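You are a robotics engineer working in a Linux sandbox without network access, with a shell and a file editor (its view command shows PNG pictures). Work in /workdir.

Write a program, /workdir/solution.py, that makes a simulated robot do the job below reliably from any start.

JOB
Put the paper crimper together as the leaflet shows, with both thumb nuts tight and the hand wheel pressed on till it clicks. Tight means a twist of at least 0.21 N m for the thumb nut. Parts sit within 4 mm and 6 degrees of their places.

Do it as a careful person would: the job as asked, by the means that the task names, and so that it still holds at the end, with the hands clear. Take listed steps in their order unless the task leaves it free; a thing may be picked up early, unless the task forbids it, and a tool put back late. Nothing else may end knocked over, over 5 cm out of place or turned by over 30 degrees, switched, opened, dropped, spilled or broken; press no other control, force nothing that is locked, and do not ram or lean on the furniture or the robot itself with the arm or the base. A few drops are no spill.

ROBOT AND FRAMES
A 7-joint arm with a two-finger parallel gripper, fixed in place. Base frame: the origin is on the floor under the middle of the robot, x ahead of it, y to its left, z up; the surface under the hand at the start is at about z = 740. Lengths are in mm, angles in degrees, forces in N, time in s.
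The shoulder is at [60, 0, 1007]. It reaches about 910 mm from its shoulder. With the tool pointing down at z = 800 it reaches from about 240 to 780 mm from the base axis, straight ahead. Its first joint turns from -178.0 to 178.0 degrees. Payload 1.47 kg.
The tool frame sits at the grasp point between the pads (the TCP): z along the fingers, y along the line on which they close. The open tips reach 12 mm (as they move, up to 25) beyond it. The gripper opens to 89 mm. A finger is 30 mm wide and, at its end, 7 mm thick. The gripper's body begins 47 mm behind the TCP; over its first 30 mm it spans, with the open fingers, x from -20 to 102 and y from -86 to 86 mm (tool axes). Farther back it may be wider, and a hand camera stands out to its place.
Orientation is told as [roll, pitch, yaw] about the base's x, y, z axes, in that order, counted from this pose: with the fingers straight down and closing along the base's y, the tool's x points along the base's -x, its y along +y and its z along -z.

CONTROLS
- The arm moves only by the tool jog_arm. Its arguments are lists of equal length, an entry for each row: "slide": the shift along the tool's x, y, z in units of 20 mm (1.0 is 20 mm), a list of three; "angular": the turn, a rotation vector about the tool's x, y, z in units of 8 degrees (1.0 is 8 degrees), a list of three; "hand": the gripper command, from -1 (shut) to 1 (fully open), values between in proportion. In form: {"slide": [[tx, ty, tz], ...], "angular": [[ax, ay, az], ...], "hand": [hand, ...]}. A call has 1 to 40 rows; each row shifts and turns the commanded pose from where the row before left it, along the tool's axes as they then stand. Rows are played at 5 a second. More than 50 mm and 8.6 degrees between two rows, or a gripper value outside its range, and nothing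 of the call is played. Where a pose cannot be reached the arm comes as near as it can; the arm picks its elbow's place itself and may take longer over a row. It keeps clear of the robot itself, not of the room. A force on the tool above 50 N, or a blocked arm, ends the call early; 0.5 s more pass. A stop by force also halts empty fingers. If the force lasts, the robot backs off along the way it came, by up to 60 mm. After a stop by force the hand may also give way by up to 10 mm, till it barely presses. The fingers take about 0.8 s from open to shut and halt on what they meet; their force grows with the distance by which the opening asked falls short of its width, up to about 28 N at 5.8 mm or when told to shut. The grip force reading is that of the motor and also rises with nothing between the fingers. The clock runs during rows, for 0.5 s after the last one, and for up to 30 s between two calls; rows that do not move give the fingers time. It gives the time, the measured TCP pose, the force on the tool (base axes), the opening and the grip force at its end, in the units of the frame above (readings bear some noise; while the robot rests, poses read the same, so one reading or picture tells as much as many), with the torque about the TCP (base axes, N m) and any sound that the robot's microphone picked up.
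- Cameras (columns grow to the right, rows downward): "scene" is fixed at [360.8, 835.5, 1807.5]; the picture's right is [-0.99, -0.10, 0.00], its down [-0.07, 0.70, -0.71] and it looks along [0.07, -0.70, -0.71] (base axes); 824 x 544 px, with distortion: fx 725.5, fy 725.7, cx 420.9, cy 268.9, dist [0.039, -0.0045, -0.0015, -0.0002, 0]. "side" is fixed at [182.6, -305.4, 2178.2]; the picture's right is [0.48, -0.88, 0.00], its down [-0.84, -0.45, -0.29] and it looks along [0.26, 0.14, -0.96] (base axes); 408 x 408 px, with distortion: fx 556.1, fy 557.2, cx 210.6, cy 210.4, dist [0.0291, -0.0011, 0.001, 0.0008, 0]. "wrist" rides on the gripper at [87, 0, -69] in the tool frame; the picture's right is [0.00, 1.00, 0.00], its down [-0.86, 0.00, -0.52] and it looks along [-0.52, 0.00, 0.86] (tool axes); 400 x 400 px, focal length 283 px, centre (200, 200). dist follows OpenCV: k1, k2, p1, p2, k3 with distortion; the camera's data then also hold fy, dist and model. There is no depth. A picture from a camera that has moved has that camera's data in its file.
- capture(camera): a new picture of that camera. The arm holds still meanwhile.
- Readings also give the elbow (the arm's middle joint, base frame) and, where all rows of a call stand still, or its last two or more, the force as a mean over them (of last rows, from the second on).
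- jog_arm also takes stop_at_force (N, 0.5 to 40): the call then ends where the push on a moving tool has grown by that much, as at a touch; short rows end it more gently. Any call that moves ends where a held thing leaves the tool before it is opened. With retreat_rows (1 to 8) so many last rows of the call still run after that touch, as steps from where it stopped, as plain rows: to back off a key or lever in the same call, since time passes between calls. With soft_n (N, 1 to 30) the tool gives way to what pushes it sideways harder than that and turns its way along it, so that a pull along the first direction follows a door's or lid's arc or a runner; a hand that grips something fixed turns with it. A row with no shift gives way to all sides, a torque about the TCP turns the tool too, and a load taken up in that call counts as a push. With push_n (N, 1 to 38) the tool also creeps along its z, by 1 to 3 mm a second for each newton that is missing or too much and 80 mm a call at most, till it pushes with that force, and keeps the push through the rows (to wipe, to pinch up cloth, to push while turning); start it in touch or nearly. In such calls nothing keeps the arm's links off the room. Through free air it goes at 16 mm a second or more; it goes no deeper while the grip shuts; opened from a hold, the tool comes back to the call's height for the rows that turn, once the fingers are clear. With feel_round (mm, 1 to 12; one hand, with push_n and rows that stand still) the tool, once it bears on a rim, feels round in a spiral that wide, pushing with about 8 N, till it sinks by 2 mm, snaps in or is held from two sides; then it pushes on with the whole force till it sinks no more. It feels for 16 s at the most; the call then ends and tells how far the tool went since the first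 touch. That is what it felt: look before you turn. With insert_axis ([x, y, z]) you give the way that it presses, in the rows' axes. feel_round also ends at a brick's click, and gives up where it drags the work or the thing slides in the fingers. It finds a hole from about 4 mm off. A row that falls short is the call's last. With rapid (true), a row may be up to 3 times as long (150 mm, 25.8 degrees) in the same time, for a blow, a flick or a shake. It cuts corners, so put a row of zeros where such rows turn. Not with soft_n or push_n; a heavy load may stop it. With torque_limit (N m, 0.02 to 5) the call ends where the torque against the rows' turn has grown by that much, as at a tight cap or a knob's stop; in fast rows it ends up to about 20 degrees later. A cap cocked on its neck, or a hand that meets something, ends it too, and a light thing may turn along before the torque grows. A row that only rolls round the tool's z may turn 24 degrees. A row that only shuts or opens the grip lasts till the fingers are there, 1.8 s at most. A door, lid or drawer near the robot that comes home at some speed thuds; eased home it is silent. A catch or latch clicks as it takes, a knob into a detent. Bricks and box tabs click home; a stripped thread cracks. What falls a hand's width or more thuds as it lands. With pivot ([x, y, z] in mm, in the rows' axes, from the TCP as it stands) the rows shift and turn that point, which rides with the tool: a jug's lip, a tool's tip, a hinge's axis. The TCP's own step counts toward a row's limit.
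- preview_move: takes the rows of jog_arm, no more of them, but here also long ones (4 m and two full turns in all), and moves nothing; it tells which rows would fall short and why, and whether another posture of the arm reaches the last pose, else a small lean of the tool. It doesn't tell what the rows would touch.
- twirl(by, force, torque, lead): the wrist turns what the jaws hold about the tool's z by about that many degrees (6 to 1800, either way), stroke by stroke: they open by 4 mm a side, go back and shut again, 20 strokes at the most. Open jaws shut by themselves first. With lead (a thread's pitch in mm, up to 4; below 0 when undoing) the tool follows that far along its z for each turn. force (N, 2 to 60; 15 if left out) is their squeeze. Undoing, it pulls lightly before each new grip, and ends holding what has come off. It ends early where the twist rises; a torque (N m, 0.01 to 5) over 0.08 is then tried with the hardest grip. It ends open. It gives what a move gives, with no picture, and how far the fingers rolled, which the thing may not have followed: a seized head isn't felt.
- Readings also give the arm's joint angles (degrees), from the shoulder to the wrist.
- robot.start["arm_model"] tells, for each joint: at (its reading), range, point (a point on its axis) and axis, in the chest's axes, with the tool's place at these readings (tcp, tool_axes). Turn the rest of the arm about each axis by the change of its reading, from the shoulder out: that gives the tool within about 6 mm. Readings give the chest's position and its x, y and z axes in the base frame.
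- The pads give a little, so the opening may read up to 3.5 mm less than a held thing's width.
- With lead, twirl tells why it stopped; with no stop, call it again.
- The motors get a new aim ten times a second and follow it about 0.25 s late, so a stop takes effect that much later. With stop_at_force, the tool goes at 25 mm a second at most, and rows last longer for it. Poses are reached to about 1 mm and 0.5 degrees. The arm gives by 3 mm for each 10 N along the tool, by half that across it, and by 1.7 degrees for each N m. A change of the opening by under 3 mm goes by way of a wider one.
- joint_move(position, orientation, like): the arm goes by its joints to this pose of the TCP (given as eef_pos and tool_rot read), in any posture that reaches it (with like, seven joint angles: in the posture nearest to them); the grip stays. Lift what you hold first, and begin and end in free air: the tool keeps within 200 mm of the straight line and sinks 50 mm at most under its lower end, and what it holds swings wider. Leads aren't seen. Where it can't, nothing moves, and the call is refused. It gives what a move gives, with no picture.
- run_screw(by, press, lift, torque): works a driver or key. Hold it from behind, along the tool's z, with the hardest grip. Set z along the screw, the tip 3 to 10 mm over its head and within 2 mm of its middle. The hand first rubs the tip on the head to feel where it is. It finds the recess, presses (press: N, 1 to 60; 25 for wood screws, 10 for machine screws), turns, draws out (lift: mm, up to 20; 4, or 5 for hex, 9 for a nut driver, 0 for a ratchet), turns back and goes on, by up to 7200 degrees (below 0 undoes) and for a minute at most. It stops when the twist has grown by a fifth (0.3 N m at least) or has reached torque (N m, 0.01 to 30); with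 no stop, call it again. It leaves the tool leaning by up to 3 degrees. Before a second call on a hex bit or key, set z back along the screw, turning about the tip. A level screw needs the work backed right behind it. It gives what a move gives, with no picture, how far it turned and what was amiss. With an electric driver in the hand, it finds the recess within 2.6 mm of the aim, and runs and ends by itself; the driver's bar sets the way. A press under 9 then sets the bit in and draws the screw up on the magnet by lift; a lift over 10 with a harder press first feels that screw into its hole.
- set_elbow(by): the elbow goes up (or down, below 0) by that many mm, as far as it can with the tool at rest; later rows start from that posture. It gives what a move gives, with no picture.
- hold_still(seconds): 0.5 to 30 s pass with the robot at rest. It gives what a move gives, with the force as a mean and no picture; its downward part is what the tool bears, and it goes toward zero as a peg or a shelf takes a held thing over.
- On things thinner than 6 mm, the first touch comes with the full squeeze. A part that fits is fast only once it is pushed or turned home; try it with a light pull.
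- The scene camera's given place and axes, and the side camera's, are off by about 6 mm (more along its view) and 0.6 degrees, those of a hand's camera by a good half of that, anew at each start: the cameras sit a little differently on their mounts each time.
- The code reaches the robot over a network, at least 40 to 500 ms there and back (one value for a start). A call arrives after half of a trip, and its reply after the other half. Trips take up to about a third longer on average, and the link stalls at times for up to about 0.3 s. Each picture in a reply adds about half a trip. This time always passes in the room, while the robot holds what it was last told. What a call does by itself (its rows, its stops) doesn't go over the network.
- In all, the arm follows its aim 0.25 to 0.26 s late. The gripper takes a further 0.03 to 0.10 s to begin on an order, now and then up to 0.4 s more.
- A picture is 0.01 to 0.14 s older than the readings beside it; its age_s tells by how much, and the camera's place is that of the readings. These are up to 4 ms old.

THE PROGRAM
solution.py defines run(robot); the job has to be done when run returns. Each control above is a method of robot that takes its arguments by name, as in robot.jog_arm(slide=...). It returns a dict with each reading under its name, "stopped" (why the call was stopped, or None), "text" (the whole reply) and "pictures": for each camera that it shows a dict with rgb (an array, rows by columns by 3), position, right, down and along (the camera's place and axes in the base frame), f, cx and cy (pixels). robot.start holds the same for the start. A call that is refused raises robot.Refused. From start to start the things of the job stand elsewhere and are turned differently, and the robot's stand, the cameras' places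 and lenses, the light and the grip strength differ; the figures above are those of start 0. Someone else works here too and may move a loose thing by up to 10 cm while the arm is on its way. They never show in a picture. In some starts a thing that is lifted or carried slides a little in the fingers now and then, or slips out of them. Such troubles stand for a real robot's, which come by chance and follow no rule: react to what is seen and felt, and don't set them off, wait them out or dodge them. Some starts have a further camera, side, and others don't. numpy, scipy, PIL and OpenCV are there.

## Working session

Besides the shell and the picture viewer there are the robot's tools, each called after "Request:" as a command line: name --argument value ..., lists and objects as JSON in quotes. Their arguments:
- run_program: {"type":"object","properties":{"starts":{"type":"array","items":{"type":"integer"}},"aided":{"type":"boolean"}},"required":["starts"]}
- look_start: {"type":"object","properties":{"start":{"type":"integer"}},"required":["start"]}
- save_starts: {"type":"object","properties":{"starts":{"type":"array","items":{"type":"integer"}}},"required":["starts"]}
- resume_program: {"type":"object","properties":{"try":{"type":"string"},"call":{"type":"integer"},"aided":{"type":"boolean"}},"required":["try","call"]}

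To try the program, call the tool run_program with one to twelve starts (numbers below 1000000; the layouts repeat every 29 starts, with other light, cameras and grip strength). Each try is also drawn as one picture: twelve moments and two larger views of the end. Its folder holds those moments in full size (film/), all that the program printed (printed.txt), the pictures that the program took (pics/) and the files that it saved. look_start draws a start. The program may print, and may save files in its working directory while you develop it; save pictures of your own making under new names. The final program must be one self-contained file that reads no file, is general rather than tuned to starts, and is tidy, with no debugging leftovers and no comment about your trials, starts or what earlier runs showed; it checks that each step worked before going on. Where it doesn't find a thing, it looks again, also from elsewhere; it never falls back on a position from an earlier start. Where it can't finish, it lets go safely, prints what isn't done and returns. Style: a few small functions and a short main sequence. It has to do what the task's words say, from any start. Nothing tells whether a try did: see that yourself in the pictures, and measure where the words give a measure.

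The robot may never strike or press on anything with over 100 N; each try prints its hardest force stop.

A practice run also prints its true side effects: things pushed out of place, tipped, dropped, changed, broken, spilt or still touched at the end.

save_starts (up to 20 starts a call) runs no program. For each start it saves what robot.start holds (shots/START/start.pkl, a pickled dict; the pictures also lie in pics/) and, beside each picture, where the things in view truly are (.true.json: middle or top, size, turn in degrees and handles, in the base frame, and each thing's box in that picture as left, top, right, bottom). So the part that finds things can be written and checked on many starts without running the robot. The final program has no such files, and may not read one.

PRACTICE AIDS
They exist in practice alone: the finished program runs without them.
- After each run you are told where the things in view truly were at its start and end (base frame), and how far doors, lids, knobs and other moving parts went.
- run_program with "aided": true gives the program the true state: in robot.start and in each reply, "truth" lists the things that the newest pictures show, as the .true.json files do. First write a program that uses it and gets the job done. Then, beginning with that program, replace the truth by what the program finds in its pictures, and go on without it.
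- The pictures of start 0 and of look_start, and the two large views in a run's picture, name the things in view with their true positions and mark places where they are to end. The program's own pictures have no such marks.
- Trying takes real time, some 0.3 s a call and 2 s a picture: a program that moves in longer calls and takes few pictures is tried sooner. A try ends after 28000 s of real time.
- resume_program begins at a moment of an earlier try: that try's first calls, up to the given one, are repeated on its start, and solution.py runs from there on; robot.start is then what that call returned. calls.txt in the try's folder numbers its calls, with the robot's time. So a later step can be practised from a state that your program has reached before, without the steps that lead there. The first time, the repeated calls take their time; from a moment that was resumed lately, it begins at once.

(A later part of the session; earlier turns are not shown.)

Request:
run_program --starts '[604,605,606,607,608,609,610,611,612,613,614,615]' --aided false

```text
start 604: the program ran to its end; ended at 803 s after 355 calls; force stops 0; side effects: none; picture: runs/032_start604/film.png
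truly, at the start (base frame, mm): bearing block middle [699.0, 49.0, 754.0], turned 137.0 degrees; bearing block middle [417.0, 131.0, 754.0], turned -88.0 degrees; bearing block middle [696.0, 134.0, 754.0], turned 47.0 degrees; bearing block middle [762.0, 198.0, 754.0], turned 67.0 degrees; drive roller middle [527.0, 141.0, 761.0], turned 174.0 degrees; top roller middle [591.0, 144.0, 761.0], turned 174.0 degrees; paper guide middle [718.0, -188.0, 748.0], turned 77.0 degrees; paper guide middle [494.0, -205.0, 748.0], turned 152.0 degrees; bridge plate middle [555.0, -353.0, 750.0], turned -54.0 degrees; thumb nut middle [635.0, -193.0, 747.0], turned 17.0 degrees; thumb nut middle [458.0, -62.0, 747.0], turned 26.0 degrees; hand wheel middle [672.0, -363.0, 758.0], turned 78.0 degrees; roller rest middle [559.0, 148.0, 751.0], turned -96.0 degrees; black straw middle [473.0, 313.0, 745.0], turned -91.0 degrees; black straw middle [520.0, 321.0, 745.0], turned -88.0 degrees; blue straw middle [567.0, 315.0, 745.0], turned -91.0 degrees
truly, at the end (base frame, mm): bearing block middle [618.0, -111.0, 772.0], turned 90.0 degrees; bearing block middle [618.0, -9.0, 772.0], turned -90.0 degrees; bearing block middle [618.0, -9.0, 800.0], turned 90.0 degrees; bearing block middle [618.0, -110.0, 800.0], turned 90.0 degrees; drive roller middle [618.0, -71.0, 780.0], turned 180.0 degrees; top roller middle [618.0, -60.0, 808.0], turned 0.0 degrees; paper guide middle [575.0, -60.0, 792.0], turned 90.0 degrees; paper guide middle [661.0, -60.0, 792.0], turned 90.0 degrees; bridge plate middle [618.0, -60.0, 825.0], turned -90.0 degrees; thumb nut middle [639.0, -110.0, 842.0], turned -7.0 degrees; thumb nut middle [597.0, -10.0, 842.0], turned -14.0 degrees; hand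 wheel middle [618.0, -141.0, 780.0], turned 1.0 degrees; roller rest middle [559.0, 147.0, 751.0], turned -96.0 degrees; black straw middle [473.0, 313.0, 745.0], turned -91.0 degrees
The paper crimper is put together.

start 605: the program ran to its end; ended at 1077 s after 522 calls; force stops 0; side effects: none; picture: runs/032_start605/film.png
truly, at the start (base frame, mm): bearing block middle [745.0, 105.0, 754.0], turned -41.0 degrees; bearing block middle [513.0, 229.0, 754.0], turned -92.0 degrees; bearing block middle [499.0, 179.0, 754.0], turned -27.0 degrees; bearing block middle [723.0, 62.0, 754.0], turned -79.0 degrees; drive roller middle [572.0, 350.0, 761.0], turned 167.0 degrees; top roller middle [637.0, 346.0, 761.0], turned 167.0 degrees; paper guide middle [778.0, -191.0, 748.0], turned 110.0 degrees; paper guide middle [469.0, 77.0, 748.0], turned 93.0 degrees; bridge plate middle [574.0, -7.0, 750.0], turned -36.0 degrees; thumb nut middle [544.0, -184.0, 747.0], turned -93.0 degrees; thumb nut middle [742.0, 235.0, 747.0], turned -145.0 degrees; hand wheel middle [680.0, -159.0, 758.0], turned 92.0 degrees
truly, at the end (base frame, mm): bearing block middle [618.0, 191.0, 800.0], turned 89.0 degrees; bearing block middle [618.0, 90.0, 800.0], turned -90.0 degrees; bearing block middle [618.0, 191.0, 772.0], turned -91.0 degrees; bearing block middle [618.0, 90.0, 772.0], turned -90.0 degrees; drive roller middle [618.0, 129.0, 780.0], turned 180.0 degrees; top roller middle [618.0, 140.0, 808.0], turned 0.0 degrees; paper guide middle [575.0, 140.0, 792.0], turned 90.0 degrees; paper guide middle [661.0, 139.0, 792.0], turned 90.0 degrees; bridge plate middle [618.0, 141.0, 825.0], turned -90.0 degrees; thumb nut middle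 [597.0, 190.0, 842.0], turned -105.0 degrees; thumb nut middle [639.0, 90.0, 842.0], turned 165.0 degrees; hand wheel middle [618.0, 58.0, 780.0], turned 179.0 degrees
The paper crimper is put together.

start 606: the program ran to its end; ended at 2027 s after 1047 calls; force stops 0; side effects: none; picture: runs/032_start606/film.png
truly, at the start (base frame, mm): bearing block middle [752.0, 169.0, 754.0], turned -97.0 degrees; bearing block middle [730.0, 20.0, 754.0], turned 49.0 degrees; bearing block middle [548.0, -87.0, 754.0], turned -81.0 degrees; bearing block middle [701.0, 294.0, 754.0], turned -123.0 degrees; drive roller middle [401.0, 193.0, 761.0], turned 180.0 degrees; top roller middle [465.0, 202.0, 761.0], turned 180.0 degrees; paper guide middle [741.0, 81.0, 748.0], turned 88.0 degrees; paper guide middle [352.0, -100.0, 748.0], turned 143.0 degrees; bridge plate middle [671.0, -121.0, 750.0], turned 142.0 degrees; thumb nut middle [866.0, -224.0, 747.0], turned 15.0 degrees; thumb nut middle [450.0, -17.0, 747.0], turned 6.0 degrees; hand wheel middle [617.0, -252.0, 758.0], turned 130.0 degrees
truly, at the end (base frame, mm): bearing block middle [618.0, -11.0, 800.0], turned 90.0 degrees; bearing block middle [618.0, -10.0, 772.0], turned 90.0 degrees; bearing block middle [618.0, 90.0, 772.0], turned -91.0 degrees; bearing block middle [617.0, 91.0, 800.0], turned -90.0 degrees; drive roller middle [618.0, 29.0, 780.0], turned -180.0 degrees; top roller middle [606.0, 213.0, 753.0], turned 30.0 degrees; paper guide middle [741.0, 81.0, 748.0], turned 88.0 degrees; paper guide middle [352.0, -100.0, 748.0], turned 143.0 degrees; bridge plate middle [671.0, -121.0, 750.0], turned 142.0 degrees; thumb nut middle [866.0, -224.0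, 747.0], turned 15.0 degrees; thumb nut middle [450.0, -17.0, 747.0], turned 6.0 degrees; hand wheel middle [617.0, -252.0, 758.0], turned 130.0 degrees; roller rest middle [432.0, 202.0, 751.0], turned -90.0 degrees
Stopped: the top roller does not go in.
Not fitted: top roller, paper guide, paper guide, bridge plate, thumb nut, thumb nut, hand wheel.

start 607: the program ran to its end; ended at 858 s after 399 calls; force stops 0; side effects: none; picture: runs/032_start607/film.png
truly, at the start (base frame, mm): bearing block middle [511.0, 27.0, 754.0], turned -65.0 degrees; bearing block middle [528.0, -225.0, 754.0], turned -25.0 degrees; bearing block middle [741.0, 8.0, 754.0], turned -94.0 degrees; bearing block middle [380.0, 88.0, 754.0], turned 142.0 degrees; drive roller middle [600.0, 103.0, 761.0], turned 155.0 degrees; top roller middle [663.0, 85.0, 761.0], turned 155.0 degrees; paper guide middle [584.0, -477.0, 748.0], turned -121.0 degrees; paper guide middle [610.0, -250.0, 748.0], turned 111.0 degrees; bridge plate middle [397.0, -144.0, 750.0], turned 114.0 degrees; thumb nut middle [675.0, -14.0, 747.0], turned -140.0 degrees; thumb nut middle [662.0, -431.0, 747.0], turned -155.0 degrees; hand wheel middle [745.0, -300.0, 758.0], turned 92.0 degrees; roller rest middle [633.0, 99.0, 751.0], turned -115.0 degrees
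truly, at the end (base frame, mm): bearing block middle [618.0, -160.0, 772.0], turned -90.0 degrees; bearing block middle [618.0, -59.0, 800.0], turned 90.0 degrees; bearing block middle [618.0, -161.0, 800.0], turned -90.0 degrees; bearing block middle [618.0, -59.0, 772.0], turned 90.0 degrees; drive roller middle [618.0, -121.0, 780.0], turned -180.0 degrees; top roller middle [618.0, -109.0, 808.0], turned 0.0 degrees; paper guide middle [575.0, -110.0, 792.0], turned -90.0 degrees; paper guide middle [661.0, -110.0, 792.0], turned -90.0 degrees; bridge plate middle [618.0, -110.0, 825.0], turned 90.0 degrees; thumb nut middle [597.0, -60.0, 842.0], turned -171.0 degrees; thumb nut middle [639.0, -160.0, 842.0], turned -163.0 degrees; hand wheel middle [618.0, -191.0, 780.0], turned 176.0 degrees; roller rest middle [633.0, 99.0, 751.0], turned -115.0 degrees; black straw middle [473.0, 263.0, 745.0], turned -91.0 degrees; black straw middle [520.0, 271.0, 745.0], turned -88.0 degrees; blue straw middle [567.0, 265.0, 745.0], turned -91.0 degrees
The paper crimper is put together.

start 608: the program ran to its end; ended at 961 s after 404 calls; force stops 0; side effects: none; picture: runs/032_start608/film.png
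truly, at the start (base frame, mm): bearing block middle [463.0, -90.0, 754.0], turned -84.0 degrees; bearing block middle [678.0, -7.0, 754.0], turned -174.0 degrees; bearing block middle [731.0, -261.0, 754.0], turned -141.0 degrees; bearing block middle [362.0, -58.0, 754.0], turned 148.0 degrees; drive roller middle [540.0, 86.0, 761.0], turned 178.0 degrees; top roller middle [604.0, 94.0, 761.0], turned 178.0 degrees; paper guide middle [461.0, -13.0, 748.0], turned 157.0 degrees; paper guide middle [405.0, -293.0, 748.0], turned 71.0 degrees; bridge plate middle [422.0, -176.0, 750.0], turned 21.0 degrees; thumb nut middle [790.0, -441.0, 747.0], turned 110.0 degrees; thumb nut middle [716.0, -114.0, 747.0], turned -1.0 degrees; hand wheel middle [595.0, -243.0, 758.0], turned 105.0 degrees
truly, at the end (base frame, mm): bearing block middle [618.0, -160.0, 772.0], turned -90.0 degrees; bearing block middle [618.0, -59.0, 800.0], turned -90.0 degrees; bearing block middle [619.0, -160.0, 800.0], turned -90.0 degrees; bearing block middle [618.0, -59.0, 772.0], turned 90.0 degrees; drive roller middle [618.0, -122.0, 780.0], turned -180.0 degrees; top roller middle [619.0, -110.0, 808.0], turned 0.0 degrees; paper guide middle [662.0, -110.0, 792.0], turned 90.0 degrees; paper guide middle [575.0, -110.0, 792.0], turned 90.0 degrees; bridge plate middle [619.0, -110.0, 825.0], turned -90.0 degrees; thumb nut middle [639.0, -160.0, 842.0], turned -164.0 degrees; thumb nut middle [597.0, -60.0, 842.0], turned -57.0 degrees; hand wheel middle [619.0, -192.0, 780.0], turned 3.0 degrees; roller rest middle [572.0, 95.0, 751.0], turned -91.0 degrees; black straw middle [473.0, 263.0, 745.0], turned -91.0 degrees; black straw middle [520.0, 271.0, 745.0], turned -88.0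 degrees; blue straw middle [567.0, 265.0, 745.0], turned -91.0 degrees
The paper crimper is put together.

start 609: the program ran to its end; ended at 873 s after 373 calls; force stops 0; side effects: none; picture: runs/032_start609/film.png
truly, at the start (base frame, mm): bearing block middle [684.0, 116.0, 754.0], turned 135.0 degrees; bearing block middle [655.0, -195.0, 754.0], turned 73.0 degrees; bearing block middle [768.0, 174.0, 754.0], turned 125.0 degrees; bearing block middle [458.0, 101.0, 754.0], turned 76.0 degrees; drive roller middle [544.0, 105.0, 761.0], turned 173.0 degrees; top roller middle [609.0, 108.0, 761.0], turned 173.0 degrees; paper guide middle [354.0, -126.0, 748.0], turned -98.0 degrees; paper guide middle [420.0, -8.0, 748.0], turned -5.0 degrees; bridge plate middle [417.0, -362.0, 750.0], turned -2.0 degrees; thumb nut middle [684.0, -300.0, 747.0], turned -6.0 degrees; thumb nut middle [730.0, -190.0, 747.0], turned 57.0 degrees; hand wheel middle [699.0, -356.0, 758.0], turned 81.0 degrees
truly, at the end (base frame, mm): bearing block middle [617.0, -9.0, 800.0], turned 90.0 degrees; bearing block middle [618.0, -110.0, 772.0], turned 90.0 degrees; bearing block middle [617.0, -110.0, 800.0], turned 90.0 degrees; bearing block middle [617.0, -9.0, 772.0], turned 90.0 degrees; drive roller middle [617.0, -72.0, 780.0], turned -180.0 degrees; top roller middle [617.0, -59.0, 808.0], turned 180.0 degrees; paper guide middle [661.0, -60.0, 792.0], turned -90.0 degrees; paper guide middle [575.0, -61.0, 792.0], turned -90.0 degrees; bridge plate middle [618.0, -60.0, 825.0], turned 90.0 degrees; thumb nut middle [597.0, -10.0, 842.0], turned 15.0 degrees; thumb nut middle [639.0, -110.0, 842.0], turned 163.0 degrees; hand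 wheel middle [617.0, -142.0, 780.0], turned 179.0 degrees; roller rest middle [576.0, 112.0, 751.0], turned -97.0 degrees; black straw middle [473.0, 313.0, 745.0], turned -91.0 degrees
The paper crimper is put together.

start 610: the program ran to its end; ended at 1303 s after 529 calls; force stops 0; side effects: none; picture: runs/032_start610/film.png
truly, at the start (base frame, mm): bearing block middle [420.0, -201.0, 754.0], turned -27.0 degrees; bearing block middle [689.0, 95.0, 754.0], turned -153.0 degrees; bearing block middle [373.0, 28.0, 754.0], turned -107.0 degrees; bearing block middle [737.0, -11.0, 754.0], turned 163.0 degrees; drive roller middle [491.0, 100.0, 761.0], turned -178.0 degrees; top roller middle [554.0, 112.0, 761.0], turned -178.0 degrees; paper guide middle [324.0, -222.0, 748.0], turned -94.0 degrees; paper guide middle [461.0, -23.0, 748.0], turned 32.0 degrees; bridge plate middle [598.0, -229.0, 750.0], turned 131.0 degrees; thumb nut middle [697.0, -198.0, 747.0], turned -98.0 degrees; thumb nut middle [717.0, -357.0, 747.0], turned -156.0 degrees; hand wheel middle [799.0, -330.0, 758.0], turned 66.0 degrees
truly, at the end (base frame, mm): bearing block middle [619.0, -111.0, 772.0], turned -90.0 degrees; bearing block middle [619.0, -10.0, 800.0], turned -90.0 degrees; bearing block middle [618.0, -10.0, 772.0], turned -90.0 degrees; bearing block middle [618.0, -110.0, 800.0], turned 90.0 degrees; drive roller middle [619.0, -68.0, 780.0], turned 180.0 degrees; top roller middle [619.0, -61.0, 808.0], turned 180.0 degrees; paper guide middle [660.0, -60.0, 792.0], turned -90.0 degrees; paper guide middle [576.0, -60.0, 792.0], turned 90.0 degrees; bridge plate middle [619.0, -60.0, 825.0], turned 90.0 degrees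; thumb nut middle [597.0, -10.0, 842.0], turned -149.0 degrees; thumb nut middle [639.0, -110.0, 842.0], turned 133.0 degrees; hand wheel middle [621.0, -151.0, 760.0], turned -87.0 degrees; roller rest middle [522.0, 111.0, 751.0], turned -88.0 degrees; black straw middle [473.0, 313.0, 745.0], turned -91.0 degrees
Stopped: the arm has no clear way.
Not fitted: hand wheel.

start 611: the program ran to its end; ended at 831 s after 346 calls; force stops 0; side effects: none; picture: runs/032_start611/film.png
truly, at the start (base frame, mm): bearing block middle [682.0, 144.0, 754.0], turned -101.0 degrees; bearing block middle [564.0, -215.0, 754.0], turned 117.0 degrees; bearing block middle [625.0, 197.0, 754.0], turned -84.0 degrees; bearing block middle [712.0, 73.0, 754.0], turned -177.0 degrees; drive roller middle [504.0, 141.0, 761.0], turned 176.0 degrees; top roller middle [568.0, 147.0, 761.0], turned 176.0 degrees; paper guide middle [689.0, -429.0, 748.0], turned 82.0 degrees; paper guide middle [475.0, -299.0, 748.0], turned -48.0 degrees; bridge plate middle [419.0, -88.0, 750.0], turned -90.0 degrees; thumb nut middle [725.0, -30.0, 747.0], turned -18.0 degrees; thumb nut middle [698.0, -256.0, 747.0], turned -101.0 degrees; hand wheel middle [679.0, -196.0, 758.0], turned 58.0 degrees
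truly, at the end (base frame, mm): bearing block middle [618.0, -9.0, 800.0], turned -90.0 degrees; bearing block middle [618.0, -9.0, 772.0], turned 90.0 degrees; bearing block middle [618.0, -110.0, 772.0], turned -90.0 degrees; bearing block middle [618.0, -110.0, 800.0], turned -90.0 degrees; drive roller middle [618.0, -72.0, 780.0], turned 180.0 degrees; top roller middle [618.0, -60.0, 808.0], turned 0.0 degrees; paper guide middle [576.0, -60.0, 792.0], turned 90.0 degrees; paper guide middle [661.0, -60.0, 792.0], turned -90.0 degrees; bridge plate middle [618.0, -61.0, 825.0], turned -90.0 degrees; thumb nut middle [597.0, -10.0, 842.0], turned -104.0 degrees; thumb nut middle [639.0, -110.0, 842.0], turned -72.0 degrees; hand wheel middle [618.0, -142.0, 780.0], turned 179.0 degrees; roller rest middle [536.0, 149.0, 751.0], turned -94.0 degrees; black straw middle [473.0, 313.0, 745.0], turned -91.0 degrees
The paper crimper is put together.

start 612: the program ran to its end; ended at 957 s after 384 calls; force stops 0; side effects: none; picture: runs/032_start612/film.png
truly, at the start (base frame, mm): bearing block middle [496.0, 74.0, 754.0], turned 129.0 degrees; bearing block middle [700.0, -42.0, 754.0], turned 101.0 degrees; bearing block middle [733.0, -115.0, 754.0], turned 9.0 degrees; bearing block middle [731.0, 143.0, 754.0], turned -51.0 degrees; drive roller middle [553.0, 35.0, 761.0], turned -180.0 degrees; top roller middle [617.0, 45.0, 761.0], turned -180.0 degrees; paper guide middle [646.0, -378.0, 748.0], turned -92.0 degrees; paper guide middle [468.0, -478.0, 748.0], turned 97.0 degrees; bridge plate middle [468.0, -139.0, 750.0], turned -5.0 degrees; thumb nut middle [682.0, -279.0, 747.0], turned -13.0 degrees; thumb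 nut middle [640.0, -57.0, 747.0], turned -139.0 degrees; hand wheel middle [581.0, -304.0, 758.0], turned 70.0 degrees; wooden bead middle [470.0, 318.0, 747.0], turned 0.0 degrees; black straw middle [473.0, 213.0, 745.0], turned -91.0 degrees; wooden bead middle [470.0, 366.0, 747.0], turned 0.0 degrees; black straw middle [520.0, 221.0, 745.0], turned -88.0 degrees
truly, at the end (base frame, mm): bearing block middle [618.0, -109.0, 772.0], turned 90.0 degrees; bearing block middle [618.0, -210.0, 772.0], turned 90.0 degrees; bearing block middle [618.0, -109.0, 800.0], turned 90.0 degrees; bearing block middle [618.0, -210.0, 800.0], turned 90.0 degrees; drive roller middle [618.0, -171.0, 780.0], turned -180.0 degrees; top roller middle [618.0, -159.0, 808.0], turned 180.0 degrees; paper guide middle [575.0, -160.0, 792.0], turned -90.0 degrees; paper guide middle [662.0, -160.0, 792.0], turned 90.0 degrees; bridge plate middle [619.0, -160.0, 825.0], turned 90.0 degrees; thumb nut middle [597.0, -110.0, 842.0], turned -46.0 degrees; thumb nut middle [639.0, -210.0, 842.0], turned 162.0 degrees; hand wheel middle [618.0, -242.0, 780.0], turned 167.0 degrees; roller rest middle [584.0, 45.0, 751.0], turned -90.0 degrees; black straw middle [473.0, 213.0, 745.0], turned -91.0 degrees; black straw middle [520.0, 221.0, 745.0], turned -88.0 degrees; blue straw middle [567.0, 215.0, 745.0], turned -91.0 degrees
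The paper crimper is put together.

start 613: the program ran to its end; ended at 891 s after 410 calls; force stops 0; side effects: none; picture: runs/032_start613/film.png
truly, at the start (base frame, mm): bearing block middle [745.0, 21.0, 754.0], turned -9.0 degrees; bearing block middle [377.0, 132.0, 754.0], turned -37.0 degrees; bearing block middle [664.0, 215.0, 754.0], turned 107.0 degrees; bearing block middle [442.0, 100.0, 754.0], turned 89.0 degrees; drive roller middle [525.0, 113.0, 761.0], turned 177.0 degrees; top roller middle [589.0, 120.0, 761.0], turned 177.0 degrees; paper guide middle [722.0, -402.0, 748.0], turned 35.0 degrees; paper guide middle [728.0, -182.0, 748.0], turned -161.0 degrees; bridge plate middle [513.0, -123.0, 750.0], turned 147.0 degrees; thumb nut middle [726.0, 84.0, 747.0], turned 128.0 degrees; thumb nut middle [403.0, -153.0, 747.0], turned 16.0 degrees; hand wheel middle [613.0, -225.0, 758.0], turned 70.0 degrees
truly, at the end (base frame, mm): bearing block middle [619.0, -111.0, 800.0], turned -90.0 degrees; bearing block middle [618.0, -9.0, 772.0], turned -90.0 degrees; bearing block middle [618.0, -9.0, 800.0], turned 90.0 degrees; bearing block middle [618.0, -110.0, 772.0], turned 88.0 degrees; drive roller middle [618.0, -71.0, 780.0], turned -180.0 degrees; top roller middle [618.0, -59.0, 808.0], turned 1.0 degrees; paper guide middle [576.0, -60.0, 792.0], turned 90.0 degrees; paper guide middle [661.0, -60.0, 792.0], turned 90.0 degrees; bridge plate middle [619.0, -60.0, 825.0], turned 90.0 degrees; thumb nut middle [639.0, -110.0, 842.0], turned 27.0 degrees; thumb nut middle [597.0, -10.0, 842.0], turned -14.0 degrees; hand wheel middle [618.0, -142.0, 780.0], turned 0.0 degrees; roller rest middle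 [557.0, 122.0, 751.0], turned -93.0 degrees; black straw middle [473.0, 313.0, 745.0], turned -91.0 degrees
The paper crimper is put together.

start 614: the program ran to its end; ended at 1046 s after 454 calls; force stops 0; side effects: none; picture: runs/032_start614/film.png
truly, at the start (base frame, mm): bearing block middle [368.0, -69.0, 754.0], turned 18.0 degrees; bearing block middle [718.0, -188.0, 754.0], turned -96.0 degrees; bearing block middle [464.0, -74.0, 754.0], turned 46.0 degrees; bearing block middle [692.0, 28.0, 754.0], turned 41.0 degrees; drive roller middle [539.0, 96.0, 761.0], turned 178.0 degrees; top roller middle [603.0, 103.0, 761.0], turned 178.0 degrees; paper guide middle [574.0, -391.0, 748.0], turned 88.0 degrees; paper guide middle [785.0, -327.0, 748.0], turned 85.0 degrees; bridge plate middle [463.0, -301.0, 750.0], turned -67.0 degrees; thumb nut middle [737.0, -117.0, 747.0], turned 39.0 degrees; thumb nut middle [659.0, -230.0, 747.0], turned 67.0 degrees; hand wheel middle [746.0, -244.0, 758.0], turned 52.0 degrees
truly, at the end (base frame, mm): bearing block middle [618.0, -59.0, 772.0], turned 90.0 degrees; bearing block middle [619.0, -160.0, 800.0], turned -90.0 degrees; bearing block middle [618.0, -59.0, 800.0], turned 90.0 degrees; drive roller middle [618.0, -121.0, 780.0], turned -180.0 degrees; top roller middle [618.0, -109.0, 808.0], turned 0.0 degrees; paper guide middle [662.0, -110.0, 792.0], turned 90.0 degrees; paper guide middle [575.0, -110.0, 792.0], turned 90.0 degrees; bridge plate middle [618.0, -110.0, 825.0], turned -90.0 degrees; thumb nut middle [639.0, -160.0, 842.0], turned -12.0 degrees; thumb nut middle [597.0, -60.0, 842.0], turned 85.0 degrees; hand wheel middle [618.0, -192.0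, 780.0], turned 1.0 degrees; roller rest middle [571.0, 104.0, 751.0], turned -92.0 degrees; black straw middle [473.0, 263.0, 745.0], turned -91.0 degrees; black straw middle [520.0, 271.0, 745.0], turned -88.0 degrees; blue straw middle [567.0, 265.0, 745.0], turned -91.0 degrees; teal straw middle [614.0, 261.0, 745.0], turned -90.0 degrees
The paper crimper is put together.

start 615: the program ran to its end; ended at 818 s after 364 calls; force stops 0; side effects: none; picture: runs/032_start615/film.png
truly, at the start (base frame, mm): bearing block middle [739.0, -71.0, 754.0], turned 10.0 degrees; bearing block middle [477.0, -11.0, 754.0], turned 1.0 degrees; bearing block middle [600.0, -36.0, 754.0], turned 144.0 degrees; bearing block middle [671.0, 0.0, 754.0], turned -67.0 degrees; drive roller middle [529.0, 57.0, 761.0], turned 179.0 degrees; top roller middle [593.0, 65.0, 761.0], turned 179.0 degrees; paper guide middle [716.0, -260.0, 748.0], turned -21.0 degrees; paper guide middle [633.0, -359.0, 748.0], turned 173.0 degrees; bridge plate middle [424.0, -224.0, 750.0], turned 125.0 degrees; thumb nut middle [506.0, -386.0, 747.0], turned -148.0 degrees; thumb nut middle [422.0, -396.0, 747.0], turned -99.0 degrees; hand wheel middle [754.0, -420.0, 758.0], turned 100.0 degrees; roller rest middle [560.0, 66.0, 751.0], turned -91.0 degrees; black straw middle [473.0, 213.0, 745.0], turned -91.0 degrees; black straw middle [520.0, 221.0, 745.0], turned -88.0 degrees
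truly, at the end (base frame, mm): bearing block middle [618.0, -210.0, 800.0], turned 90.0 degrees; bearing block middle [618.0, -109.0, 772.0], turned 90.0 degrees; bearing block middle [618.0, -210.0, 772.0], turned -90.0 degrees; bearing block middle [618.0, -109.0, 800.0], turned -90.0 degrees; drive roller middle [618.0, -171.0, 780.0], turned -180.0 degrees; top roller middle [618.0, -161.0, 808.0], turned -180.0 degrees; paper guide middle [576.0, -160.0, 792.0], turned 90.0 degrees; paper guide middle [661.0, -160.0, 792.0], turned 90.0 degrees; bridge plate middle [618.0, -160.0, 825.0], turned -90.0 degrees; thumb nut middle [639.0, -210.0, 842.0], turned -165.0 degrees; thumb nut middle [597.0, -110.0, 842.0], turned -133.0 degrees; hand wheel middle [619.0, -242.0, 780.0], turned 180.0 degrees; roller rest middle [560.0, 66.0, 751.0], turned -91.0 degrees; black straw middle [473.0, 213.0, 745.0], turned -91.0 degrees; black straw middle [520.0, 221.0, 745.0], turned -88.0 degrees; blue straw middle [567.0, 215.0, 745.0], turned -91.0 degrees
The paper crimper is put together.
```

```bash
cd /workdir; ls; ls runs | tail -15; ls runs/032_start606; cat runs/032_start606/printed.txt; ls runs/032_start606/pics | wc -l; ls runs/032_start610/pics | wc -l; cat runs/032_start610/printed.txt
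```

```text
dev
pics
runs
shots
solution.py
src
start0
stats.py
v
031_start483
031_start512
031_start541
032_start604
032_start605
032_start606
032_start607
032_start608
032_start609
032_start610
032_start611
032_start612
032_start613
032_start614
032_start615
calls.txt
film
film.png
pics
printed.txt
solution.py
Stopped: the top roller does not go in.
Not fitted: top roller, paper guide, paper guide, bridge plate, thumb nut, thumb nut, hand wheel.
448
290
Stopped: the arm has no clear way.
Not fitted: hand wheel.
```

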